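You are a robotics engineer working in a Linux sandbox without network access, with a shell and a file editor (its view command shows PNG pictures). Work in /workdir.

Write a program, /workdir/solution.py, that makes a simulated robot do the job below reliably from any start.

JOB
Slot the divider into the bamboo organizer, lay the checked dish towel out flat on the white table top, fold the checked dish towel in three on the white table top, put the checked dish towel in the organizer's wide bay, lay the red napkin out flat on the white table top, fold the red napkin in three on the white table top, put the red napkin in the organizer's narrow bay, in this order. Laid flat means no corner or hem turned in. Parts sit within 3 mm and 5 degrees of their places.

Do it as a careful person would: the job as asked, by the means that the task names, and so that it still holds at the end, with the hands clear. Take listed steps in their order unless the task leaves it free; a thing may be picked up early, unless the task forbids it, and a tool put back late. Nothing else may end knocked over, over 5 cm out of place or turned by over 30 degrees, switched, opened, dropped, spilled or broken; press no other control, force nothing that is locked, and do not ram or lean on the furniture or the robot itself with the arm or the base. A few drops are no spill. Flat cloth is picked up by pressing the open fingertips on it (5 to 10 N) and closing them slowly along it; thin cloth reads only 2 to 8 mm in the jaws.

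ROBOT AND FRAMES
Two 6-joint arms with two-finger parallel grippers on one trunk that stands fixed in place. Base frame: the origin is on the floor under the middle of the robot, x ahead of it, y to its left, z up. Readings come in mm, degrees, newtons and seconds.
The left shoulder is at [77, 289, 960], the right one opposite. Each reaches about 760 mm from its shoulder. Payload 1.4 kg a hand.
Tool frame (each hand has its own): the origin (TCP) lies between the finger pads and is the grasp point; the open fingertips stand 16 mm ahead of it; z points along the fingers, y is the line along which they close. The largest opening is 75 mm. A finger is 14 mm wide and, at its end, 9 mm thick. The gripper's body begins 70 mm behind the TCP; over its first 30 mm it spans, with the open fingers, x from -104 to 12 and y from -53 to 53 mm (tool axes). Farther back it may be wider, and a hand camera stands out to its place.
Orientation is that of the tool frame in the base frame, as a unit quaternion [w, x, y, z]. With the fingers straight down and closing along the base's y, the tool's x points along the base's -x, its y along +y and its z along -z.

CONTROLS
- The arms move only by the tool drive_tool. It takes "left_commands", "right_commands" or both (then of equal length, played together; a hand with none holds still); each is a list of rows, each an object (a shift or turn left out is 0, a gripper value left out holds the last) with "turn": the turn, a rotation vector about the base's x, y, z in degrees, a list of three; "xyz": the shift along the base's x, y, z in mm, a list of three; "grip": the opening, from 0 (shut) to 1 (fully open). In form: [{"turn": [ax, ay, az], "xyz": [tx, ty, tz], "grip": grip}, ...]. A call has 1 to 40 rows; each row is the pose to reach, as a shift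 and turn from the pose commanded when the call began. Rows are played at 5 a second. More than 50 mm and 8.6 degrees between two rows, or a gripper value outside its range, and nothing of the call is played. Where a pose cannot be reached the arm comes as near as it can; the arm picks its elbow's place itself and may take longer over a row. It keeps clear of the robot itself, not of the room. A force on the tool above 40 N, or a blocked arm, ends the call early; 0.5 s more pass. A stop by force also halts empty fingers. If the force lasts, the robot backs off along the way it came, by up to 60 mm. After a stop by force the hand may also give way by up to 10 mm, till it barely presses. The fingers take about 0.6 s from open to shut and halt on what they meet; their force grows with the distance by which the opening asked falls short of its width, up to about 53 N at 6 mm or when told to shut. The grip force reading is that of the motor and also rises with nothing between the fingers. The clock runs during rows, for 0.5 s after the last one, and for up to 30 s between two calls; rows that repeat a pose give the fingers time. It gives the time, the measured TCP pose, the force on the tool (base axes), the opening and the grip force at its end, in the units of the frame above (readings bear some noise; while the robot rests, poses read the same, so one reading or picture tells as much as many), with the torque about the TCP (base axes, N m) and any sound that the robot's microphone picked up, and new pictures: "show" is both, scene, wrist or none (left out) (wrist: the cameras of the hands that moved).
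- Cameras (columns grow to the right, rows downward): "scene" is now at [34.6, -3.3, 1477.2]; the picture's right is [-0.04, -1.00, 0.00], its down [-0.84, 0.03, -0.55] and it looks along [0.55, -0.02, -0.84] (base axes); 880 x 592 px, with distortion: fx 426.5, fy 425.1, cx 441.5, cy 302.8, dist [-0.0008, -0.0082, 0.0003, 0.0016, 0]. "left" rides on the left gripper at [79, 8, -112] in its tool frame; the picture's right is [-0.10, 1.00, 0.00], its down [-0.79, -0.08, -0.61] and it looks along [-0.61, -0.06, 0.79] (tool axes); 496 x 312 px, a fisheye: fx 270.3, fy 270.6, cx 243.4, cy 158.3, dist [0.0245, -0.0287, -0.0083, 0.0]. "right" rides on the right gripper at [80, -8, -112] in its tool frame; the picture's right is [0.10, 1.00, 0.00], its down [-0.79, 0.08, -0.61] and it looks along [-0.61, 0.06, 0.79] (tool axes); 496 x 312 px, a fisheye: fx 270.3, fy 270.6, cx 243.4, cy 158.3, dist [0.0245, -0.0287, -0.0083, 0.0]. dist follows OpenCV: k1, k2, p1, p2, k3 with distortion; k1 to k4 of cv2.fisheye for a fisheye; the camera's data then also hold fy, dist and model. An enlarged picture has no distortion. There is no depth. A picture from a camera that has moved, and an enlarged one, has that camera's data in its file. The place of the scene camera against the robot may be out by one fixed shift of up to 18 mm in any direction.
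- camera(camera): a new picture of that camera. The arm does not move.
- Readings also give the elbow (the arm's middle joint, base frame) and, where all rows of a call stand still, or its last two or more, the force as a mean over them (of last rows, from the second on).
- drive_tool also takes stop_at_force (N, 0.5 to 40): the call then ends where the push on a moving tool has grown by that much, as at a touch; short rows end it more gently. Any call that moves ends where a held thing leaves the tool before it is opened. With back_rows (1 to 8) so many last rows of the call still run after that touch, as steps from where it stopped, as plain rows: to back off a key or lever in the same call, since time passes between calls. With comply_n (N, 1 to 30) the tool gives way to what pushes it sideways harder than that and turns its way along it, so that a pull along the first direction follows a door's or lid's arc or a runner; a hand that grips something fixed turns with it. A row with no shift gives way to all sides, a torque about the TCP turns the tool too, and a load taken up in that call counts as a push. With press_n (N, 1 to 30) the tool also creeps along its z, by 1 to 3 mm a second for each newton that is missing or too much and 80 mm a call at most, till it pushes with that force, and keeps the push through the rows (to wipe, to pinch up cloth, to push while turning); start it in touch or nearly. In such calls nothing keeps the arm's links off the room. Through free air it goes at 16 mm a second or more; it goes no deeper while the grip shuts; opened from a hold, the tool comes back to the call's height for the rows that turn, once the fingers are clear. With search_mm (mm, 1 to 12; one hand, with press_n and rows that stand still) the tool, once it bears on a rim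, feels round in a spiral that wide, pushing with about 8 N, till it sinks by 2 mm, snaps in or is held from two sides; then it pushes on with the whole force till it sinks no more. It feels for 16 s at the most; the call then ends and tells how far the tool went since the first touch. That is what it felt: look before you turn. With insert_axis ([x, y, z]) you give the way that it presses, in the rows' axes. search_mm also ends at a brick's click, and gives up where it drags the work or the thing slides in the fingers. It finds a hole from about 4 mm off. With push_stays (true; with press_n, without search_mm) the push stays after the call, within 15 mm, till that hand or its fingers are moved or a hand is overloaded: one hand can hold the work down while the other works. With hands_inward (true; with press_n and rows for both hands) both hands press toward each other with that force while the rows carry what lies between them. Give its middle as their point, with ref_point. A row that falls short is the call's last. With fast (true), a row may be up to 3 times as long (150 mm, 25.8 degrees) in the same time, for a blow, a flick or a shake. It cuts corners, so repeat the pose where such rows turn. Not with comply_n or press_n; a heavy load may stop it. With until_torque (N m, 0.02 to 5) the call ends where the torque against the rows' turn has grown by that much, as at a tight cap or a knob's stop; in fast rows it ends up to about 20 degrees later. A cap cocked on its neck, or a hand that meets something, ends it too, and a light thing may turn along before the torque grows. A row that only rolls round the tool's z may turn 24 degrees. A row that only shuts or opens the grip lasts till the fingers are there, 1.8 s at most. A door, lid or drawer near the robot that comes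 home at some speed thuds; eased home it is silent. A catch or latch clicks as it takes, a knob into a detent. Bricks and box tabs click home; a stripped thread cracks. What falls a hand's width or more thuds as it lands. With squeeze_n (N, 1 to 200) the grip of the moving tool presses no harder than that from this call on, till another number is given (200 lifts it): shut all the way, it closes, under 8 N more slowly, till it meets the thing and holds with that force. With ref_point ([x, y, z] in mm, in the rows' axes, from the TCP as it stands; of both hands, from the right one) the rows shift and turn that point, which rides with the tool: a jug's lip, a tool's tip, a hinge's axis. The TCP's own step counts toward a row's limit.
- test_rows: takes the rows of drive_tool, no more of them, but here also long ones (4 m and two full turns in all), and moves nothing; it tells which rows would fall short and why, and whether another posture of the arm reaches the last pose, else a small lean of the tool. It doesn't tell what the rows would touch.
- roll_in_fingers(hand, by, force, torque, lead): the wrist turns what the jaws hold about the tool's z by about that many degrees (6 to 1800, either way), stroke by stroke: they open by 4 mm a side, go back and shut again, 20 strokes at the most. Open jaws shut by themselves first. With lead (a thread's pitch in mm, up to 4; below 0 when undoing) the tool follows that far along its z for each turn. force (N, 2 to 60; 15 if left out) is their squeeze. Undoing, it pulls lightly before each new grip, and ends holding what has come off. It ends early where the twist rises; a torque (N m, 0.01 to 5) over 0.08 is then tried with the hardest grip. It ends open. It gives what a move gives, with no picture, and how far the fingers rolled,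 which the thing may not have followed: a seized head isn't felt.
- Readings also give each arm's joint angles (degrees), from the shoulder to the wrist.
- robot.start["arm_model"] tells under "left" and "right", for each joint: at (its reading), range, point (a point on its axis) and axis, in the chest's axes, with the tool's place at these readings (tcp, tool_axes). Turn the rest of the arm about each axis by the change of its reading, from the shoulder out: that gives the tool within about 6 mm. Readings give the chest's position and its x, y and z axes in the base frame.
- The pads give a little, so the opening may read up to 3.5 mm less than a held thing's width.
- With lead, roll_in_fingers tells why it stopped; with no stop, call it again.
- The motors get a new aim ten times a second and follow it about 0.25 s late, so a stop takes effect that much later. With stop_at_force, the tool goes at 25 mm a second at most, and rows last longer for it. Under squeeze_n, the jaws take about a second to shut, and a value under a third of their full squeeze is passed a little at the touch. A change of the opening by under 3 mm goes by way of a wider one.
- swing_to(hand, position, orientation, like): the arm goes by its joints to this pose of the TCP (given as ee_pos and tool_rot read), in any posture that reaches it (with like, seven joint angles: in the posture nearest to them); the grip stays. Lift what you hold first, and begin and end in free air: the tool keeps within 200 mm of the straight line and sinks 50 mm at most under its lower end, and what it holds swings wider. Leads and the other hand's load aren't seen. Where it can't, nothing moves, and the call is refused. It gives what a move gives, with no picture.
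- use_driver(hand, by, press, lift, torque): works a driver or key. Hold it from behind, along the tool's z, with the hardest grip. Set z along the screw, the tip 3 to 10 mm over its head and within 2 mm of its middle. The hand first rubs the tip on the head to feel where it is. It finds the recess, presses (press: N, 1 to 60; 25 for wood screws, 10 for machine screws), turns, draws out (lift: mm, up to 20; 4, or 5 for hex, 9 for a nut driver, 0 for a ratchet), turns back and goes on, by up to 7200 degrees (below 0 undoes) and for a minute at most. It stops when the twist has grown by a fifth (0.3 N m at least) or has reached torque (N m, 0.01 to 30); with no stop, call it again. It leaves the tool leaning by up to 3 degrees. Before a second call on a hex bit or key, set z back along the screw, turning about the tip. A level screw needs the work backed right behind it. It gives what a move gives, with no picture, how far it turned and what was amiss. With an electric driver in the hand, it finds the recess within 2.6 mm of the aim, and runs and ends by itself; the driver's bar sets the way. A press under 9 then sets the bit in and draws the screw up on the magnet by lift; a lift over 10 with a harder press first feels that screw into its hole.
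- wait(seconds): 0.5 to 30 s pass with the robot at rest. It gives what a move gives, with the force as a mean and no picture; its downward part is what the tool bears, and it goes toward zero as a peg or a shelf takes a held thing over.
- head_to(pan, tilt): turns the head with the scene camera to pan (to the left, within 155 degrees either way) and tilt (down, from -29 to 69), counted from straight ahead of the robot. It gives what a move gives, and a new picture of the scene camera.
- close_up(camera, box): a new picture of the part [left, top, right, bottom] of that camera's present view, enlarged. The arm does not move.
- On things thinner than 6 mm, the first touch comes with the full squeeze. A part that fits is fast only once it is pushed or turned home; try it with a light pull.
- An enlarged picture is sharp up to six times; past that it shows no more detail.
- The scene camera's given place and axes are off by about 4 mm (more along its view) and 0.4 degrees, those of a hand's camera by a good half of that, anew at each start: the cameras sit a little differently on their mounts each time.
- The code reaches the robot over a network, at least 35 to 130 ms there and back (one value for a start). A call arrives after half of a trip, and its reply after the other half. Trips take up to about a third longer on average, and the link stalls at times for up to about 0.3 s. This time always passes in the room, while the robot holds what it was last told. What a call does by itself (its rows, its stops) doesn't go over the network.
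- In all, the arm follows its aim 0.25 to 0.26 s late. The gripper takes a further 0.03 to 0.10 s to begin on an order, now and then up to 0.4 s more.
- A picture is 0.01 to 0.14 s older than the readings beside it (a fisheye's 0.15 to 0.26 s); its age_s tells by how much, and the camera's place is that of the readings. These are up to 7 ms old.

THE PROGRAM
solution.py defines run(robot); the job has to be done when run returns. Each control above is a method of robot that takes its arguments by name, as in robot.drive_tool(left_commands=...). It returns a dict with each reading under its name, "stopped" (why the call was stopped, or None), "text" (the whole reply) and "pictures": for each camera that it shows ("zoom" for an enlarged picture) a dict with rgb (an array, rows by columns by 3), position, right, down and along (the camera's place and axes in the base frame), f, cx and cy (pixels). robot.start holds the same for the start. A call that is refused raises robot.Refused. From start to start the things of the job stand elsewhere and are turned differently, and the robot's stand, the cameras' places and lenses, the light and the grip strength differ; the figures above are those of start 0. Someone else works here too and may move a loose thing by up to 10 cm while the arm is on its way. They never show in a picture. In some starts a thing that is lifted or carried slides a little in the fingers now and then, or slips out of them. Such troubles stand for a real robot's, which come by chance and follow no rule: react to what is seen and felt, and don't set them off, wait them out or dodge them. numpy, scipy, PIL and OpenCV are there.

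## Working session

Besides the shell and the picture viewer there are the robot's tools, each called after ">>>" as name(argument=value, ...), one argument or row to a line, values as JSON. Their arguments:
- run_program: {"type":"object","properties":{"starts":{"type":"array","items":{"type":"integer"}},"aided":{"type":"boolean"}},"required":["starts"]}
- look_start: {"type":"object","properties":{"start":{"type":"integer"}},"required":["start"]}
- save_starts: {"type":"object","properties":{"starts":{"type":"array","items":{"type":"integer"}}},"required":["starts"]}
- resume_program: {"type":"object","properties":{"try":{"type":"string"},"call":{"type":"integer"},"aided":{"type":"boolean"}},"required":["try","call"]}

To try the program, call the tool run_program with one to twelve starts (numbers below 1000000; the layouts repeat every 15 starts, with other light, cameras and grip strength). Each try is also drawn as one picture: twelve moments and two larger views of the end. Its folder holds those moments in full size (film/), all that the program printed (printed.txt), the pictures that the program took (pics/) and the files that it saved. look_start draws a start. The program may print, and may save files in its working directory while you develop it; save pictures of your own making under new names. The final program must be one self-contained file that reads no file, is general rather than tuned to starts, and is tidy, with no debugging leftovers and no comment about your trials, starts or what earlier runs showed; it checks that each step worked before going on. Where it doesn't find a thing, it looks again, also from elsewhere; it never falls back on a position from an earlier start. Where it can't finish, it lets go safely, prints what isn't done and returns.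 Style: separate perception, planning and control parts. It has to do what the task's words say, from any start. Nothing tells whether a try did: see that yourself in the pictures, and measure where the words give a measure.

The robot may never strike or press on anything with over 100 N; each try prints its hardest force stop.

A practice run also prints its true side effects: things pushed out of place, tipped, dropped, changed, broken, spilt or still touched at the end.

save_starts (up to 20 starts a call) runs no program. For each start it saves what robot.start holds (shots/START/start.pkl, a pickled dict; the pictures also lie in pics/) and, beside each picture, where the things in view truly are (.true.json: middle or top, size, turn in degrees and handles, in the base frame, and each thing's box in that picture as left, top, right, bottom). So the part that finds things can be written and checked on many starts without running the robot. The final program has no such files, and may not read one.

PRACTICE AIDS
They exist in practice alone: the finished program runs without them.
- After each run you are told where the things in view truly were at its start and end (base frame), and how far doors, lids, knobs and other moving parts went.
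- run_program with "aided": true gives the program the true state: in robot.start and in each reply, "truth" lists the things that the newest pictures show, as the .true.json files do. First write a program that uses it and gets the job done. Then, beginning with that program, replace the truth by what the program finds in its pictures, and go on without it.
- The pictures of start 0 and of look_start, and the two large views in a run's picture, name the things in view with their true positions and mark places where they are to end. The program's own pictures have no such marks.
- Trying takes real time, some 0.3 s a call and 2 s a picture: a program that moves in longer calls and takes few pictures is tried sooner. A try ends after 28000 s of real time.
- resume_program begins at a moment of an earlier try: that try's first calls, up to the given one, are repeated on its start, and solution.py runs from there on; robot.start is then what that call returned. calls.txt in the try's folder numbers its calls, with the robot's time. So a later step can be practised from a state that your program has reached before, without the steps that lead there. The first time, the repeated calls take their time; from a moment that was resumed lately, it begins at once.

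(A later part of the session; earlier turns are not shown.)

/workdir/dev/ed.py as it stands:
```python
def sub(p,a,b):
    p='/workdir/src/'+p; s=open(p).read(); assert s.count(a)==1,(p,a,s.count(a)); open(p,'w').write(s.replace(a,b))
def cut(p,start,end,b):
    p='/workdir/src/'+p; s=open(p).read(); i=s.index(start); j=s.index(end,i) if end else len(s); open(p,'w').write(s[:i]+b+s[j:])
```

```bash
cd /workdir && cat src/a_base.py src/b_see.py
```

```text
"""Slot the divider into the organizer, then flatten, fold in three and stow the towel and the napkin.

Parts: geometry, the arm model, perception, planning, control, and the job that ties them together.
Lengths are in mm, angles in degrees, forces in newtons, all in the base frame.
"""
import re
from collections import Counter
from dataclasses import dataclass, replace
from itertools import combinations, permutations, product, takewhile

import cv2
import numpy as np
from scipy import ndimage, optimize
from scipy.spatial.transform import Rotation

SIDE = {"left": 1.0, "right": -1.0}
OTHER = {"left": "right", "right": "left"}
UP = np.array([0.0, 0.0, 1.0])


class Setback(Exception):
    """A step did not work; the caller may look again and retry."""


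# ---------------------------------------------------------------------------------------------
# Geometry
# ---------------------------------------------------------------------------------------------

def norm(v):
    return np.linalg.norm(v, axis=-1)


def unit(v):
    v = np.asarray(v, float)
    return v / np.maximum(norm(v), 1e-9)[..., None]


def heading(angle):
    """The level unit vector (x, y) with this bearing."""
    return np.array([np.cos(np.radians(angle)), np.sin(np.radians(angle))])


def bearing(v):
    return np.degrees(np.arctan2(v[1], v[0]))


def wrap(angle, period=360.0):
    return (angle + period / 2) % period - period / 2


def leftward(v):
    return np.array([-v[1], v[0]])


def at_height(xy, z):
    return np.array([xy[0], xy[1], z], float)


def turn(axis, angle):
    return Rotation.from_rotvec(unit(axis) * angle, degrees=True).as_matrix()


def turn_between(start, end):
    """The rotation vector that takes one orientation to another."""
    return Rotation.from_matrix(end @ start.T).as_rotvec(degrees=True)


# ---------------------------------------------------------------------------------------------
# Arm model
# ---------------------------------------------------------------------------------------------

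FINGER_REACH = 16.0
FULL_OPENING = 75.0
FOOT = {hand: np.array([60.0, 300.0 * side, 960.0]) for hand, side in SIDE.items()}
SHOULDER_OFFSET, UPPER_ARM, FOREARM, FOREARM_KINK, WRIST_LINK = 20.0, 264.0, 252.3, 13.8, 74.1
STAND_FRONT, STAND_TOP = 172.0, 850.0
WRIST_TO_TCP = np.array([44.0, 0.0, 166.3])
JOINT_LOW = np.array([-148.0, -88.0, 28.0, -88.0, 2.0, -118.0])
JOINT_HIGH = np.array([173.0, 118.0, 175.0, 84.0, 178.0, 118.0])
# Balls (x, y, z, radius in the tool frame) that cover the fingers, the gripper and its camera.
HAND_BALLS = np.array([
    [0, 0, 0, 18], [-8, 0, -32, 32], [-20, 25, -78, 36], [-20, -25, -78, 36], [-72, 22, -85, 36],
    [-72, -22, -85, 36], [-44, 0, -128, 38], [35, 0, -105, 18], [82, 0, -114, 22]], float)
# A finger's outline: height over the tip, reach toward the tool's -x, thickness.
FINGER_OUTLINE = np.array([[0, 7, 4], [10, 15, 6], [20, 23, 8], [30, 32, 12], [40, 41, 16], [48, 49, 20],
                           [55, 60, 23], [62, 77, 26], [68, 100, 28]], float)


@dataclass
class Pose:
    """A hand's fingertip point and tool orientation."""
    tip: np.ndarray
    rot: np.ndarray

    @property
    def tcp(self):
        return self.tip - FINGER_REACH * self.rot[:, 2]

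    def shifted(self, shift):
        return Pose(self.tip + shift, self.rot)

    def turned(self, axis, angle):
        return Pose(self.tip, turn(axis, angle) @ self.rot)

    def toward(self, other, share):
        part = Rotation.from_rotvec(turn_between(self.rot, other.rot) * share, degrees=True)
        return Pose(self.tip + (other.tip - self.tip) * share, part.as_matrix() @ self.rot)


def pointing(yaw=0.0, pitch=0.0, roll=0.0):
    """Fingers down, facing `yaw`; `pitch` swings them that way and `roll` to its left."""
    facing = Rotation.from_euler("ZXY", [yaw, roll, -pitch], degrees=True)
    return facing.as_matrix() @ np.diag([-1.0, 1.0, -1.0])


def azimuth(hand, point):
    return bearing(np.asarray(point)[:2] - FOOT[hand][:2])


def posture(hand, pose):
    """Joint angles and link points for a pose, or None where the arm is too short."""
    wrist = pose.tcp - pose.rot @ WRIST_TO_TCP
    swing = azimuth(hand, wrist)
    out, across = at_height(heading(swing), 0), at_height(heading(swing + 90), 0)
    fingers = pose.rot[:, 2]
    dip = np.arctan2(fingers @ out, fingers[2]) % (2 * np.pi)
    along = np.sin(dip) * out + np.cos(dip) * UP
    front = np.sin(dip) * UP - np.cos(dip) * out
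    shoulder, knuckle = FOOT[hand] + SHOULDER_OFFSET * out, wrist - WRIST_LINK * along
    span = knuckle - shoulder
    cosine = (span @ span - UPPER_ARM ** 2 - FOREARM ** 2) / (2 * UPPER_ARM * FOREARM)
    if abs(cosine) > 1:
        return None
    bend = np.arccos(cosine)
    lift = np.arctan2(span @ out, span[2]) - np.arctan2(FOREARM * np.sin(bend), UPPER_ARM + FOREARM * cosine)
    elbow = shoulder + UPPER_ARM * (np.sin(lift) * out + np.cos(lift) * UP)
    angles = np.degrees([0, lift, bend, dip - lift - bend, np.arccos(np.clip(fingers @ across, -1, 1)),
                         np.arctan2(pose.rot[:, 1] @ front, -pose.rot[:, 0] @ front)])
    angles += [-SIDE[hand] * swing, 0, FOREARM_KINK, -FOREARM_KINK, 0, 0]
    over = np.cos(lift + bend) * -out + np.sin(lift + bend) * UP
    return angles, (shoulder, elbow, elbow + 55 * over, knuckle, wrist, front)


def joint_room(hand, pose):
    """Degrees left to the nearest joint limit; negative where the pose is out of reach."""
    found = posture(hand, pose)
    return -99.0 if found is None else min((found[0] - JOINT_LOW).min(), (JOINT_HIGH - found[0]).min())


def stand_room(pose):
    """How far the hand's camera keeps from the crossbar of the robot's stand."""
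    x, _, z = pose.tcp + pose.rot @ HAND_BALLS[-1, :3]
    return max(x - STAND_FRONT, z - STAND_TOP) - HAND_BALLS[-1, 3]


def within_reach(hand, pose, room=3.0):
    """The pose with the fingers leant just as far as the stand and the arm's length need."""
    for _ in range(30):
        if stand_room(pose) > 3:
            break
        pose = pose.turned([0, 1, 0], 1.0)
    axis = at_height(heading(azimuth(hand, pose.tip) - 90), 0)
    for lean in np.arange(0.0, 80.0, 1.5):
        leant = pose.turned(axis, lean)
        if joint_room(hand, leant) >= room:
            return leant
    return pose


def hand_balls(pose):
    return np.c_[pose.tcp + HAND_BALLS[:, :3] @ pose.rot.T, HAND_BALLS[:, 3]]


def hand_points(pose, opening):
    """Points on the outline of the fingers and on the camera's underside."""
    points = [[x, way * (opening / 2 + thickness), -height] for height, reach, thickness in FINGER_OUTLINE
              for x in (7, -reach / 2, -reach) for way in (-1, 1)]
    points += [[x, y, z] for x, z in ((82, -122), (99, -139)) for y in (-22, 22)]
    return pose.tip + np.array(points) @ pose.rot.T


def arm_balls(hand, pose):
    """Balls (x, y, z, radius) that cover the whole arm."""
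    found = posture(hand, pose)
    if found is None:
        return hand_balls(pose)
    shoulder, elbow, crest, knuckle, wrist, front = found[1]
    links = [(shoulder, elbow, 46, 6), (crest, knuckle, 46, 6), (wrist, wrist + 72 * front, 36, 3)]
    balls = [np.c_[np.linspace(a, b, count), np.full(count, radius)] for a, b, radius, count in links]
    return np.vstack(balls + [hand_balls(pose)])


def gap_between(first, second):
    """The least distance between two sets of balls."""
    return (norm(first[:, None, :3] - second[None, :, :3]) - first[:, None, 3] - second[None, :, 3]).min()


def arm_gap(poses):
    return gap_between(*(arm_balls(hand, poses[hand]) for hand in SIDE))


class ArmErrors:
    """How a hand's true pose, in the frame that the scene camera measures in, differs from its reading.

    The model is an offset for each joint, a shift of the whole arm and a shift of the hand.
    """
    SPREAD = np.array([1.0, 1.0, 1.0, 3.0, 2.5, 4.0, 10.0, 10.0, 10.0, 2.0, 2.0, 2.0])

    def __init__(self, hand):
        self.hand = hand
        self.values = np.zeros(len(self.SPREAD))
        self.trim = np.zeros(3)
        self.camera = np.zeros(3)

    def effects(self, pose):
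        """The shift and turn of the fingertips for a unit of each model value."""
        shoulder, elbow, _, knuckle, wrist, front = posture(self.hand, within_reach(self.hand, pose, -20))[1]
        across = at_height(heading(azimuth(self.hand, wrist) + 90), 0)
        joints = [(FOOT[self.hand], UP), (shoulder, across), (elbow, across), (knuckle, across),
                  (wrist, front), (wrist, pose.rot[:, 2])]
        turning = [np.r_[np.radians(np.cross(axis, pose.tip - point)), axis] for point, axis in joints]
        return np.c_[np.transpose(turning), np.eye(6, 3), np.eye(6, 3) @ pose.rot]

    def correct(self, pose, sign=1.0):
        """The true pose for a reading; with sign -1, the reading for a true pose."""
        error = self.effects(pose) @ self.values + np.r_[self.trim, 0, 0, 0]
        return displaced(pose, sign * error)


def displaced(pose, error):
    return Pose(pose.tip + error[:3], Rotation.from_rotvec(error[3:], degrees=True).as_matrix() @ pose.rot)


# ---------------------------------------------------------------------------------------------
# The things of the job
# ---------------------------------------------------------------------------------------------

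ORGANIZER_SIZE = np.array([314.0, 298.0, 45.0])
ORGANIZER_WALL, ORGANIZER_FLOOR, SLOT_OFFSET = 7.0, 5.0, 23.0
RIM = ORGANIZER_SIZE[2] - ORGANIZER_FLOOR
DIVIDER_SIZE = np.array([298.0, 8.0, 52.0])
REST_SIZE = np.array([140.0, 44.0, 22.0])
REST_FLOOR = 6.0
TABLE_HEIGHT, TABLE_FACE = 740.0, 18.5


@dataclass(frozen=True)
class Cloth:
    name: str
    length: float
    width: float
    checked: bool
    wide_bay: bool


TOWEL = Cloth("checked dish towel", 382.0, 262.0, True, True)
NAPKIN = Cloth("red napkin", 243.0, 243.0, False, False)


@dataclass
class Box:
    centre: np.ndarray
    rot: np.ndarray
    size: np.ndarray

    SIGNS = np.array([[i, j, k] for i in (-1, 1) for j in (-1, 1) for k in (-1, 1)])
    EDGES = np.array([(a, b) for a, b in combinations(range(8), 2) if a ^ b in (1, 2, 4)])

    @classmethod
    def standing(cls, xy, foot, yaw, size):
        return cls(at_height(xy, foot + size[2] / 2), turn(UP, yaw), size)

    @property
    def yaw(self):
        return bearing(self.rot[:, 0])

    @property
    def foot(self):
        return self.centre[2] - self.size[2] / 2

    def point(self, local):
        return self.centre + np.asarray(local, float) @ self.rot.T

    def moved(self, shift, pitch=0.0, yaw=0.0):
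        """The box shifted along its own axes and turned about them."""
        return Box(self.point(shift), self.rot @ turn([0, 1, 0], pitch) @ turn(UP, yaw), self.size)

    def offset(self, other):
        """Where another box's middle lies along this box's axes."""
        return (other.centre - self.centre) @ self.rot

    def corners(self):
        return self.point(self.SIGNS * self.size / 2)

    def distance(self, points):
        return norm(np.maximum(np.abs((points - self.centre) @ self.rot) - self.size / 2, 0))

    def outside(self, origin, rays):
        """The angle (radians) by which each ray from the origin passes outside the box's silhouette."""
        corners = unit(self.corners() - origin)
        planes = unit(np.cross(corners[self.EDGES[:, 0]], corners[self.EDGES[:, 1]]))
        sides = planes @ corners.T
        planes = np.vstack([planes[sides.max(1) < 1e-7], -planes[sides.min(1) > -1e-7]])
        return (rays @ planes.T).max(1)


# ---------------------------------------------------------------------------------------------
# Perception
# ---------------------------------------------------------------------------------------------

class Picture:
    """A camera's picture with its optics, and its colours measured against the white table."""

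    def __init__(self, data):
        self.origin = np.array(data["position"], float)
        self.axes = np.array([data["right"], data["down"], data["along"]], float)
        self.focal = data["f"]
        self.matrix = np.array([[data["f"], 0, data["cx"]], [0, data.get("fy", data["f"]), data["cy"]], [0, 0, 1.0]])
        self.distortion = np.array(data.get("dist", np.zeros(5)), float)
        self.lens = cv2.fisheye if data.get("model") == "fisheye" else cv2
        self.rgb = cv2.GaussianBlur(np.asarray(data["rgb"], np.float32), (0, 0), 0.8)
        logs = np.log(self.rgb + 4)
        blue = logs[..., 2][self.rgb.max(2) < 250]
        low, high = np.percentile(blue, [85, 97])
        logs -= np.median(logs[(logs[..., 2] >= low) & (logs[..., 2] <= high)], axis=0)
        self.warm, self.red, self.light = logs[..., 0] - logs[..., 2], logs[..., 0] - logs[..., 1], logs.mean(2)

    def remount(self, read, true, slip):
        """Put a hand's camera where it is with the hand at `true` rather than at `read`, and slipped on its mount."""
        change = true.rot @ read.rot.T
        self.origin = true.tip + change @ (self.origin - read.tip) + true.rot @ slip
        self.axes = self.axes @ change.T
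        return self

    def project(self, points):
        local = ((np.reshape(points, (-1, 3)) - self.origin) @ self.axes.T)
        local[:, 2] = np.maximum(local[:, 2], 1e-3)
        pixels = self.lens.projectPoints(local[:, None], np.zeros(3), np.zeros(3), self.matrix, self.distortion)[0]
        return pixels.reshape(np.shape(points)[:-1] + (2,))

    def rays(self, pixels):
        flat = self.lens.undistortPoints(np.array(pixels, float).reshape(-1, 1, 2), self.matrix, self.distortion)[:, 0]
        return unit(np.c_[flat, np.ones(len(flat))] @ self.axes)

    @staticmethod
    def sample(layer, pixels):
        return ndimage.map_coordinates(layer, [pixels[..., 1], pixels[..., 0]], order=1, cval=np.nan)

    def wood(self):
        return (self.warm > 0.45) & (self.red < 0.62 * self.warm) & (self.light > -1.9)


class TopView:
    """A picture redrawn as seen from above on a level plane: rows run along x, columns along y."""

    def __init__(self, picture, low, high, level, step=1.0):
        self.low, self.step = np.floor(np.asarray(low, float)[:2]), step
        xs, ys = (np.arange(self.low[i], high[i], step) for i in (0, 1))
        self.points = np.dstack(np.meshgrid(xs, ys, indexing="ij") + (np.full((len(xs), len(ys)), level),))
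        pixels = picture.project(self.points)
        layers = [picture.sample(layer, pixels) for layer in (picture.warm, picture.red, picture.light)]
        self.seen = np.isfinite(layers[0])
        self.warm, self.red, self.light = (np.nan_to_num(layer).astype(np.float32) for layer in layers)
        self.wood = (self.warm > 0.45) & (self.red < 0.62 * self.warm) & (self.light > -1.9)

    def disc(self, radius):
        size = 2 * int(round(radius / self.step)) + 1
        return cv2.getStructuringElement(cv2.MORPH_ELLIPSE, (size, size))

    def morph(self, mask, operation, radius):
        pad = int(radius / self.step) + 2
        done = cv2.morphologyEx(np.pad(mask, pad).astype(np.uint8), operation, self.disc(radius))
< truncated lines 373-448 >
...(picture.light, 1.2, order=order) for order in ((1, 0), (0, 1)))
    edges = cv2.Canny(*((1000 * slope).astype(np.int16) for slope in (right, down)), 7, 12, L2gradient=True)
    rows, columns = np.nonzero((edges > 0) & ndimage.binary_erosion(picture.wood(), iterations=3))
    cells, lighter = np.c_[columns, rows][::3], unit(np.c_[right[rows, columns], down[rows, columns]])[::3]
    if not len(cells):
        return np.zeros((0, 3))
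    rays = picture.rays(cells)
    inward = box.outside(picture.origin, rays) - box.outside(picture.origin, picture.rays(cells + lighter))
    return rays[inward * picture.focal > 0.75]


def fit_boxes(picture, boxes_for, guess, spread, gate, against_wood=False):
    """Fit boxes to the wood's outline; gives the values and the length of outline (mm) that agrees.

    Only edges within `gate` mm of the first guess's silhouette count.
    """
    rays = wood_edge_rays(picture)
    if against_wood:
        rays = np.vstack([rays, shade_edge_rays(picture, boxes_for(guess)[0])])
    distance = norm(boxes_for(guess)[0].centre - picture.origin)

    def misses(values):
        return distance * np.min([box.outside(picture.origin, rays) for box in boxes_for(values)], axis=0)

    rays = rays[np.abs(misses(guess)) < gate]
    if len(rays) < 20:
        return np.asarray(guess, float), 0.0
    values = robust_fit(misses, guess, np.asarray(spread, float), (gate / 3, 2.0, 0.7))
    return values, np.sum(np.abs(misses(values)) < 1.5) * 3 * distance / picture.focal


def front_edge(view):
    """The x of the table's front edge, which the camera sees with the board's face below it."""
    profile = np.median(view.light[:, np.abs(view.points[0, :, 1]) < 300], axis=1)
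    last_dark = np.nonzero(profile[:int(200 / view.step)] < -0.45)[0]
    if not len(last_dark):
        raise Setback("the table's front edge is not in view")
    return view.points[last_dark[-1], 0, 0] + TABLE_FACE


def slot_side(picture, organizer):
    """1 or -1: to which side of the organizer's middle the slot's ribs stand on its far wall."""
    def ribbing(side):
        across, height = np.meshgrid(side * SLOT_OFFSET + np.arange(-16.0, 16.0), np.arange(-8.0, 16.0, 2))
        wall = np.full(across.shape, ORGANIZER_SIZE[0] / 2 - ORGANIZER_WALL - 5)
        light = picture.sample(picture.light, picture.project(organizer.point(np.dstack([wall, across, height]))))
        return np.nanmean(np.abs(np.diff(np.nanmean(light, axis=0))))
    return max((1, -1), key=ribbing)


def divider_in_rest(values, level):
    """The divider and its rest for their place, their yaw and how far the rest is off the divider's middle."""
    x, y, yaw, slid = values
    return [Box.standing([x, y], level + REST_FLOOR, yaw, DIVIDER_SIZE),
            Box.standing([x, y] + heading(yaw) * slid, level, yaw, REST_SIZE)]


def fit_divider(picture, guess, gate):
    """The upright divider near a guess, also against wood; gives its box and the length of outline that agrees."""
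    def boxes_for(values):
        return [guess.moved(values[:3], *values[3:])]

    values, agreeing = fit_boxes(picture, boxes_for, np.zeros(5), [8, 1.0, 0.2, 0.1, 0.4], gate, against_wood=True)
    return boxes_for(values)[0], agreeing


def camera_slip(picture, pose):
    """How far (tool axes) a hand's camera sits from its given place, judged by where it sees the shut fingertips."""
    steps = np.arange(-12.0, 12.01, 0.25)

    def brightening(start, way):
        points = pose.tip + (np.array(start, float) + steps[:, None] * way) @ pose.rot.T
        return np.gradient(ndimage.gaussian_filter1d(picture.sample(picture.light, picture.project(points)), 2))

    slopes = [brightening([7, 0, back], [0, 1, 0]) for back in (-6, -9, -12)]
    aside = np.median([steps[np.argmin(slope)] + steps[np.argmax(slope)] for slope in slopes]) / 2
    slip = -np.array([0, aside, steps[np.argmax(brightening([7, aside, 0], UP))]])
    sight = unit((pose.tip - picture.origin) @ pose.rot)
    return slip - (slip @ sight) * sight


def fit_arm_errors(errors, views, touches, organizer):
    """Set an arm's error model from (read pose, picture) views of the organizer and read poses on the table."""
    sights = []
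    for pose, picture in views:
        rays = wood_edge_rays(picture)
        near = np.abs(organizer.outside(picture.origin, rays)) < 0.2
        sights.append((pose, errors.effects(pose), (picture.origin - pose.tip) @ pose.rot, rays[near] @ pose.rot))

    def misses(values):
        angles = []
        for pose, effects, origin, rays in sights:
            true = displaced(pose, effects @ values)
            angles.append(organizer.outside(true.tip + true.rot @ origin, rays @ true.rot.T))
        return np.degrees(np.concatenate(angles))

    def agreement(values, scale):
        return np.sum(np.exp(-(misses(values) / scale) ** 2))

    heights = [(pose.tip[2] - organizer.foot, errors.effects(pose)[2]) for pose in touches]
    twists = [np.r_[0, 0, 0, wrist, np.zeros(6)] for wrist in product(np.arange(-7.5, 8.0, 2.5), repeat=3)]
    starts = [errors.values] + ([] if touches else sorted(twists, key=lambda values: -agreement(values, 1.5))[:4])
    fits = [robust_fit(misses, np.zeros(len(errors.SPREAD)), errors.SPREAD, (1.5, 0.6, 0.3),
                       lambda trial: [3 * (height + effect @ trial) for height, effect in heights], start)
            for start in starts]
    values = max(fits, key=lambda fit: agreement(fit, 0.4))
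    if agreement(values, 0.4) < 250:
        raise Setback(f"the {errors.hand} hand's camera does not see enough of the organizer")
    errors.values = values


@dataclass
class Corner:
    point: np.ndarray
    outward: np.ndarray
    flaw: float


def resampled(line):
    """A closed outline, lightly smoothed, with a point every mm."""
    line = ndimage.gaussian_filter1d(line.astype(float), 1.0, axis=0, mode="wrap")
    run = np.r_[0, np.cumsum(norm(np.roll(line, -1, 0) - line))]
    marks = np.arange(0, run[-1], 1.0)
    return np.c_[tuple(np.interp(marks, run, np.r_[line[:, i], line[0, i]]) for i in (0, 1))]


def find_corners(line, reach=30):
    """Places where two straight stretches of the outline meet at about a right angle."""
    before, after = unit(np.roll(line, 20, 0) - line), unit(np.roll(line, -20, 0) - line)
    convex = after[:, 0] * before[:, 1] - after[:, 1] * before[:, 0] > 0
    bend = np.where(convex, 180 - np.degrees(np.arccos(np.clip(np.sum(before * after, 1), -1, 1))), 0)
    corners = []
    for i in np.nonzero((bend > 45) & (bend == ndimage.maximum_filter1d(bend, 31, mode="wrap")))[0]:
        middles, edges, wobble = [], [], 0.0
        for way in (-1, 1):
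            stretch = line[(i + way * np.arange(5, reach)) % len(line)]
            middles.append(stretch.mean(0))
            along = np.linalg.svd(stretch - middles[-1], full_matrices=False)[2][0]
            edges.append(along * np.sign(along @ (stretch[-1] - stretch[0])))
            wobble += np.std((stretch - middles[-1]) @ leftward(along))
        angle = np.degrees(np.arccos(np.clip(edges[0] @ edges[1], -1, 1)))
        if not 40 < angle < 135:
            continue
        point = middles[0] + edges[0] * np.linalg.solve(np.c_[edges[0], -edges[1]], middles[1] - middles[0])[0]
        blunt = norm(line - point).min()
        flaw = abs(angle - 90) / 12 + wobble / 1.2 + max(blunt - 2, 0) / 2.5
        corners.append(Corner(point if blunt < 5 else line[i], -unit(edges[0] + edges[1]), flaw))
    return corners


@dataclass
class Sheet:
    """A rectangle on the table: `depth` long away from the robot (`ahead`), `span` long to the left (`across`)."""
    centre: np.ndarray
    yaw: float
    depth: float
    span: float

    SIGNS = ((-1, -1), (1, -1), (1, 1), (-1, 1))

    @classmethod
    def along(cls, line):
        """The rectangle that an outline follows for the most part."""
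        centre, _, yaw = least_rectangle(line)
        yaw = wrap(yaw, 90)
        for _ in range(3):
            axes = np.array([heading(yaw), heading(yaw + 90)])
            local = (line - centre) @ axes.T
            half = np.percentile(np.abs(local), 90, axis=0)
            offsets, slopes, weights = np.zeros((2, 2)), [], []
            for axis, (end, sign) in product((0, 1), enumerate((-1, 1))):
                side = local[(sign * local[:, axis] > 0) & (np.abs(local[:, 1 - axis]) < 0.75 * half[1 - axis])]
                slope, offsets[axis, end] = np.polyfit(side[:, 1 - axis], side[:, axis], 1) if len(side) > 9 else (0, 0)
                slopes.append(slope if axis else -slope)
                weights.append(half[1 - axis] ** 2)
            centre = centre + offsets.mean(1) @ axes
            yaw += np.degrees(np.average(slopes, weights=weights))
        return cls(centre, yaw, *(offsets[:, 1] - offsets[:, 0]))

    @property
    def ahead(self):
        return heading(self.yaw)

    @property
    def across(self):
        return heading(self.yaw + 90)

    def point(self, ahead, across):
        return self.centre + ahead * self.ahead + across * self.across

    def corners(self):
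        return np.array([self.point(ahead * self.depth / 2, across * self.span / 2) for ahead, across in self.SIGNS])

    def beyond(self, points):
        """How far each point lies outside the rectangle; negative inside."""
        local = (points - self.centre) @ np.c_[self.ahead, self.across]
        return (np.abs(local) - [self.depth / 2, self.span / 2]).max(-1)


def signed_depth(line, point):
    """How far inside a closed line a point lies; negative outside."""
    return cv2.pointPolygonTest(np.asarray(line, np.float32), tuple(map(float, point[:2])), True)


class Sighting:
    """A cloth as the scene camera sees it."""

    def __init__(self, cloth, view, line):
        self.cloth, self.view = cloth, view
        self.line = resampled(line)
        self.cover = area(self.line) / (cloth.length * cloth.width)
        self.middle = self.line.mean(0)
        self.sheet = Sheet.along(self.line)
        self.corners = find_corners(self.line)

    def depth(self, point):
        return signed_depth(self.line, point)

    def inset(self, point, inward, depth):
        """The place on the line through `point` that lies this deep inside the outline."""
        places = point + np.arange(-25.0, 45.0)[:, None] * inward
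        return next((place for place in places if self.depth(place) >= depth), point + depth * inward)

    def corner_toward(self, way):
        """The corner that best stands for the cloth's own corner in this direction; else the outline's tip there."""
        tip = self.line[np.argmax(self.line @ way)]
        choice = [corner for corner in self.corners if corner.outward @ way > 0.35] + [Corner(tip, way, 5.0)]
        return max(choice, key=lambda corner: corner.point @ way + 40 * corner.outward @ way - 25 * corner.flaw)

    def own_corners(self):
        """The cloth's four corners, in the sheet's order; None where one is missing or blunt."""
        sharp = [corner.point for corner in self.corners if corner.flaw < 3.5]
        found = [min(sharp, key=lambda point: norm(point - place), default=np.zeros(2)) for place in self.sheet.corners()]
        return np.array(found) if norm(found - self.sheet.corners()).max() < 25 else None

    def slack(self):
        """By how many mm the cloth falls short of lying flat: a hump, a pleat or a turned hem shortens it."""
        corners = self.own_corners()
        if corners is None:
            return np.inf
        sizes = np.array([self.cloth.width, self.cloth.length])
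        short = np.r_[np.tile(sizes, 2) - norm(np.roll(corners, -1, 0) - corners), sizes - [self.sheet.depth, self.sheet.span]]
        return max(short.max(), max(abs(signed_depth(corners, point)) for point in self.line[::3]) - 2)

    def missing(self, ahead, across):
        """How much cloth (mm) seems to be missing at the hem on this side."""
        sheet, lacks = self.sheet, []
        outward, full = ahead * sheet.ahead + across * sheet.across, self.cloth.width if ahead else self.cloth.length
        for signs, corner in zip(Sheet.SIGNS, sheet.corners()):
            if np.dot(signs, (ahead, across)) > 0:
                side = outward - signs[0] * sheet.ahead - signs[1] * sheet.across
                run = (corner - self.line[np.abs((self.line - corner) @ side - 20) < 6]) @ outward
                lacks.append(full - np.ptp(run) + run.min() - self.depth(corner) / 2 if len(run) else 0.0)
        return max(lacks)

    def fold_error(self):
        """By how many mm the outline differs from that of the cloth folded in three."""
        strip = Sheet(self.sheet.centre, self.sheet.yaw, self.cloth.width + 4, self.cloth.length / 3 + 2)
        return max(abs(self.sheet.span - strip.span), abs(self.sheet.depth - strip.depth), strip.beyond(self.line).max())


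def hidden_by_fingers(points, origin, pose, opening):
    """Which points the hand's own fingers hide from its camera."""
    eye, local = (origin - pose.tip) @ pose.rot, (points - pose.tip) @ pose.rot
    share = (eye[0] - 4) / np.maximum(eye[0] - local[..., 0], 1e-3)
    crossing = eye + (local - eye) * share[..., None]
    height, aside = -crossing[..., 2], np.abs(crossing[..., 1])
    return (height > 55) | ((height > -4) & (aside < opening / 2 + 9 + 0.6 * height))


def match_views(sighting, picture, pose, opening, level, reach=18):
    """By how much the hand's camera sees the cloth round the fingertips shifted, and how well it matches."""
    spot, half = pose.tip[:2], 60 if sighting.cloth.checked else 100
    close = TopView(picture, np.floor(spot) - half, np.floor(spot) + half + 0.5, level)
    foreign = close.morph(close.wood | ((close.light < -1.1) & (close.dye(sighting.cloth) < 0.3)), cv2.MORPH_DILATE, 3)
    usable = close.seen & ~foreign & ~hidden_by_fingers(close.points, picture.origin, pose, opening)
    weight = (usable * np.exp(-norm(close.points[..., :2] - spot) ** 2 / (half ** 2 / 2))).astype(np.float32)
    weight /= max(weight.sum(), 1e-6)
    patch = cv2.GaussianBlur(close.dye(sighting.cloth), (0, 0), 1.5)
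    patch -= np.sum(weight * patch)
    first = np.round(close.low - sighting.view.low).astype(int) - reach
    size = 2 * (half + reach) + 1
    known = cv2.warpAffine(cv2.GaussianBlur(sighting.view.dye(sighting.cloth), (0, 0), 1.5),
                           np.array([[1.0, 0, -first[1]], [0, 1.0, -first[0]]]), (size, size))
    mean, square, joint = (cv2.matchTemplate(a, b, cv2.TM_CCORR)
                             for a, b in ((known, weight), (known ** 2, weight), (known, weight * patch)))
    likeness = joint / np.sqrt((square - mean ** 2 + 1e-3) * (np.sum(weight * patch ** 2) + 1e-3))
    shifts = reach - np.dstack(np.mgrid[:2 * reach + 1, :2 * reach + 1])
    best = np.unravel_index(np.argmax(likeness - 0.06 * (norm(shifts) / reach) ** 2), likeness.shape)
    return shifts[best].astype(float), float(likeness[best])
```

```bash
cd /workdir && sed -n 130,215p src/b_see.py; cat /tmp/e.py
```

```text
        layers = [picture.sample(layer, pixels) for layer in (picture.warm, picture.red, picture.light)]
        self.seen = np.isfinite(layers[0])
        self.warm, self.red, self.light = (np.nan_to_num(layer).astype(np.float32) for layer in layers)
        self.wood = (self.warm > 0.45) & (self.red < 0.62 * self.warm) & (self.light > -1.9)

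    def disc(self, radius):
        size = 2 * int(round(radius / self.step)) + 1
        return cv2.getStructuringElement(cv2.MORPH_ELLIPSE, (size, size))

    def morph(self, mask, operation, radius):
        pad = int(radius / self.step) + 2
        done = cv2.morphologyEx(np.pad(mask, pad).astype(np.uint8), operation, self.disc(radius))
        return done[pad:-pad, pad:-pad] > 0

    def outlines(self, mask, least_area):
        """Counter-clockwise outlines of the mask's patches, the largest first."""
        found = cv2.findContours(mask.astype(np.uint8), cv2.RETR_EXTERNAL, cv2.CHAIN_APPROX_NONE)[0]
        lines = [self.low + self.step * contour[:, 0, ::-1] for contour in found]
        lines = [line if area(line) > 0 else line[::-1] for line in lines if abs(area(line)) >= least_area]
        return sorted(lines, key=area, reverse=True)

    def dye(self, cloth):
        """From 0 to 1, how strongly each cell shows the cloth's colour."""
        return np.clip(-self.warm / 0.6 if cloth.checked else (self.red - 0.55 * np.clip(self.warm, 0, 0.9)) / 0.5, 0, 1)

    def cloth_mask(self, cloth):
        dye = self.dye(cloth)
        if not cloth.checked:
            return self.morph(self.morph(dye > 0.5, cv2.MORPH_CLOSE, 4 + self.step), cv2.MORPH_OPEN, 1)
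        blue = self.morph((dye > 0.75) & (self.light < -0.5), cv2.MORPH_OPEN, 1)
        hem_line = cv2.morphologyEx(self.light + self.warm, cv2.MORPH_BLACKHAT, self.disc(2)) > 0.2
        hem_line &= ~self.morph(self.morph(self.warm > 0.35, cv2.MORPH_OPEN, 2), cv2.MORPH_DILATE, 9)
        tinged = (hem_line | ((dye > 0.22) & (self.light < -0.2))) & self.morph(blue, cv2.MORPH_DILATE, 23)
        return self.morph(self.morph(tinged, cv2.MORPH_CLOSE, 13), cv2.MORPH_OPEN, 1)


def area(line):
    return 0.5 * np.sum(line[:, 0] * np.roll(line[:, 1], -1) - line[:, 1] * np.roll(line[:, 0], -1))


def least_rectangle(points):
    """Centre, side lengths (the longer first) and bearing of the longer side."""
    centre, sides, angle = cv2.minAreaRect(np.asarray(points, np.float32))
    return np.array(centre), np.sort(sides)[::-1], wrap(angle + (0 if sides[0] >= sides[1] else 90), 180)


def robust_fit(misses, guess, spread, scales, firm=lambda values: [], start=None):
    """The values near `guess` that make most of `misses(values)` and all of `firm(values)` small."""
    guess = np.asarray(guess, float)
    values = guess if start is None else start
    for scale in scales:
        def cost(trial):
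            miss = misses(trial) / scale
            return np.r_[0.5 * np.sign(miss) * np.sqrt(np.log1p(miss ** 2)), (trial - guess) / spread, firm(trial)]
        values = optimize.least_squares(cost, values, x_scale=spread, xtol=1e-4, ftol=1e-4, max_nfev=30).x
    return values


def wood_patches(view, eye, least_radius, apart_from=None):
    """Centre, sides and bearing of each wooden patch that lies wholly in the view, the largest first."""
    wood = ndimage.binary_fill_holes(view.wood)
    if apart_from:
        wood &= apart_from.outside(eye, unit(view.points.reshape(-1, 3) - eye)).reshape(wood.shape) > 0.006
    lines = view.outlines(view.morph(wood, cv2.MORPH_OPEN, least_radius), 3000)
    patches = [least_rectangle(line) for line in lines if line[:, 1].max() < view.points[0, -1, 1] - view.step]
    return [(centre - 0.03 * (centre - eye[:2]), sides, yaw) for centre, sides, yaw in patches]


def wood_edge_rays(picture):
    """Rays through the edges where wood stands against the white table."""
    wood = picture.wood()
    found = cv2.findContours(wood.astype(np.uint8), cv2.RETR_LIST, cv2.CHAIN_APPROX_NONE)[0]
    cells = np.vstack([np.zeros((1, 2), int)] + [contour[::3, 0] for contour in found if len(contour) > 30])
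    slope = np.gradient(cv2.GaussianBlur(wood.astype(np.float32), (0, 0), 2.5))
    outward = -unit(np.c_[slope[1][cells[:, 1], cells[:, 0]], slope[0][cells[:, 1], cells[:, 0]]])
    steps = np.linspace(-4, 4, 17)
    across = cells[:, None] + outward[:, None] * steps[:, None]
    blue, warm, light = (picture.sample(layer, across) for layer in (picture.rgb[..., 2], picture.warm, picture.light))
    clear = np.isfinite(blue).all(1) & (np.abs(warm[:, -1]) < 0.3) & (light[:, -1] > -1.0) & (blue[:, -1] > 1.5 * blue[:, 0])
    clear[0] = False
    rise = np.clip(np.diff(blue[clear]), 0, None) ** 3
    offset = rise @ (steps[1:] + steps[:-1]) / 2 / rise.sum(1)
    return picture.rays(cells[clear] + outward[clear] * offset[:, None]) if clear.any() else np.zeros((0, 3))


def shade_edge_rays(picture, box):
exec(open('dev/ed.py').read())
sub('src/a_base.py','[1.0, 1.0, 1.0, 3.0, 2.5, 4.0, 10.0, 10.0, 10.0, 2.0, 2.0, 2.0]','[0.5, 0.15, 0.15, 3.0, 2.5, 4.0, 10.0, 10.0, 10.0, 0.4, 0.4, 0.4]')
cut('src/c_plan.py','def plan_edge_hang','@dataclass\nclass Pinch','''def plan_edge_hang(sighting, home, level, obstacles, front, depth, skew):
    """Ways on which fingertips push the cloth this far over the table's edge and draw it home, or None.

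    A positive skew turns the cloth so that its left hem goes over the edge as well.
    """
    sheet = sighting.sheet
    ahead, across = depth - sheet.depth / 2, sheet.span / 2 - 45
    starts = [sighting.inset(sheet.point(ahead, side * across), -side * sheet.across, 20) for side in SIDE.values()]
    middle, half = np.mean(starts, axis=0), (starts[0] - starts[1]) / 2
    out = [front + 18 + norm(half) * abs(np.sin(np.radians(skew))), middle[1]]
    back = home.point(ahead, 0) + [8, 0]
    middles = np.vstack([np.linspace(middle, out, 6), np.linspace(out, back, 6)[1:]])
    angles = np.r_[np.linspace(bearing(half), 90 + skew, 6), np.linspace(90 + skew, 90, 6)[1:]]
    ways = {hand: slide_way(hand, middles + side * norm(half) * heading(angles).T, level, obstacles) for hand, side in SIDE.items()}
    return side_by_side(ways) if all(len(way) == len(middles) for way in ways.values()) else None


''')
sub('src/c_plan.py','''            cost = left.cost + right.cost + (max(45 - gap, 0) / 18) ** 2
            if gap > 18 and cost < best[0]:''','''            cost = left.cost + right.cost + (max(28 - gap, 0) / 15) ** 2
            if gap > 16 and cost < best[0]:''')
sub('src/c_plan.py','(skew / 25) ** 2','(skew / 15) ** 2')
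sub('src/c_plan.py','''    spots = [sighting.inset(sheet.point(end * sheet.depth / 2, sheet.span / 6), -end * sheet.ahead, PLEAT_INSET) for end in (-1, 1)]
''','''    spots = [sighting.inset(sheet.point(end * sheet.depth / 2, sheet.span / 6), -end * sheet.ahead, PLEAT_INSET) + 3 * sheet.ahead
             for end in (-1, 1)]
''')
cut('src/c_plan.py','def fold_arc','def plan_scoop','''def fold_arc(panel):
    """Places (to the left, up, lean) through which the held crease rises, and those on which it goes over onto the right hem.

    The rise draws the right hem some way after it, which keeps the end of the arc within reach.
    """
    free = panel - PLEAT_WIDTH / 2
    drawn = 0.58 * free
    rise = [(0.0, 30.0, 0.0), (0.0, free + 13, 0.0)]
    over = [(drawn - free - 2, free + 13, 5.0), (drawn - 1.5 * free, free + 2, 15.0),
            (drawn - 1.9 * free, 0.2 * free + 24, 25.0), (drawn - 2 * free - 2, 13.0, FOLD_LEAN)]
    return rise, over


def carrying(pinches, sheet, places, level):
    """The hands' ways with the cloth taut between them, through places counted from the pinches.

    The hands lean to the right by up to the given angle, as far as their reach and the other arm allow.
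    """
    middle = np.mean([pinch.spot for pinch in pinches.values()], axis=0)
    ways = {hand: [] for hand in pinches}
    for aside, up, most in places:
        poses = {hand: pinch.pose(level + up).shifted(at_height(aside * sheet.across + 2 * unit(pinch.spot - middle), 0))
                 for hand, pinch in pinches.items()}
        for hand in ("right", "left"):
            choice = [poses[hand].turned(at_height(sheet.ahead, 0), lean) for lean in np.arange(most, -30.0, -3.0)]
            poses[hand] = next((pose for pose in choice if joint_room(hand, pose) > JOINT_MARGIN
                                and (hand == "right" or arm_gap({**poses, hand: pose}) > 22)), poses[hand])
            ways[hand].append(poses[hand])
    return ways


''')
sub('src/c_plan.py','PLEAT_WIDTH, PLEAT_INSET = 56.0, 13.0','PLEAT_WIDTH, PLEAT_INSET, FOLD_LEAN = 56.0, 13.0, 28.0')
sub('src/c_plan.py','    end = sheet.depth / 2 - 60\n','    end = sheet.depth / 2 - 45\n')
sub('src/d_ctl.py','least = min(3.0, arm_gap(standing) - 5)','least = min(10.0, arm_gap(standing) - 5)')
sub('src/g_cloth.py','roll - pinch.scoop)','roll - 3.5 * pinch.scoop)')
sub('src/g_cloth.py',"""        log('pinched', {hand: arms.opening(hand) for hand in pinches})
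""","""        log('pinched', {hand: arms.opening(hand) for hand in pinches}); [snap(arms, hand, 'pin') for hand in pinches]
""")
cut('src/g_cloth.py','    tried, best, idle, remedies','def fold_in_three','''    tried, best, hangs, hung = Counter(), 0.0, 0, True
    for attempt in range(16):
        sighting, home = station.search(station.find_cloth, cloth), station.home(cloth)
        slack, placed = sighting.slack(), norm(sighting.sheet.corners() - home.corners()).max() < 20
        if slack < 5.5 + attempt / 4 and placed:
            return sighting
        gained, best = sighting.cover > best + 0.015, max(best, sighting.cover)
        if gained:
            tried.clear()
        squared = slack < 70 and abs(sighting.sheet.yaw) < 8
        if slack > 12 and (squared or not (gained or hung)):
            side = max((1, -1), key=lambda side: sighting.missing(0, side))
            skew = 28 * side * (cloth.width - sighting.sheet.depth < 8)
            log('edge', skew, [round(sighting.missing(*side)) for side in ((-1, 0), (1, 0), (0, 1), (0, -1))])
            ways = plan_edge_hang(sighting, home, station.level, station.obstacles, station.front,
                                  (125 if skew else 95) + 25 * (hangs % 2), skew)
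            best, hangs, hung = 0.0, hangs + 1, True
        else:
            ways, hung = plan_slides(sighting, home, station.level, station.obstacles, station.front, tried), False
        slide_cloth(station, sighting, ways)
    raise Setback(f"the {cloth.name} does not lie flat")


''')
cut('src/g_cloth.py','    arc = fold_arc(sheet.span / 3)','def stow','''    rise, over = fold_arc(sheet.span / 3)
    arms.move(carrying(pinches, sheet, rise, station.level), 70, hold=1)
    snap(arms, 'right', 'top'); log('top', np.array(truth(sighting.cloth.name)['corners']).astype(int).tolist())
    arms.move(carrying(pinches, sheet, over, station.level), 70, hold=1)
    [snap(arms, hand, 'end') for hand in SIDE]; log('end', {h: (arms.pose(h).tip - D['off'], round(np.degrees(np.arcsin(arms.pose(h).rot[2, 1])))) for h in SIDE})
    arms.stand(SIDE, 2, dict.fromkeys(SIDE, 20))
    [snap(arms, hand, 'open') for hand in SIDE]
    arms.move(carrying(pinches, sheet, over[-1] + np.array([(-30, 0, 0), (-34, 35, 0)]), station.level), 60)


''')
sub('src/g_cloth.py','''    arms.move({"right": rising}, 100, hold=2)
''','''    arms.move({"right": rising}, 100, hold=2)
    arms.errors["right"].trim[:] = 0
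''')
sub('src/g_cloth.py','least=4.5','least=3.4')
sub('src/g_cloth.py','width=52','width=40')
sub('dev/dbg.py',"['rgb'][20:230,90:400])","['rgb'][:230,40:450][::-1,::-1])")
```

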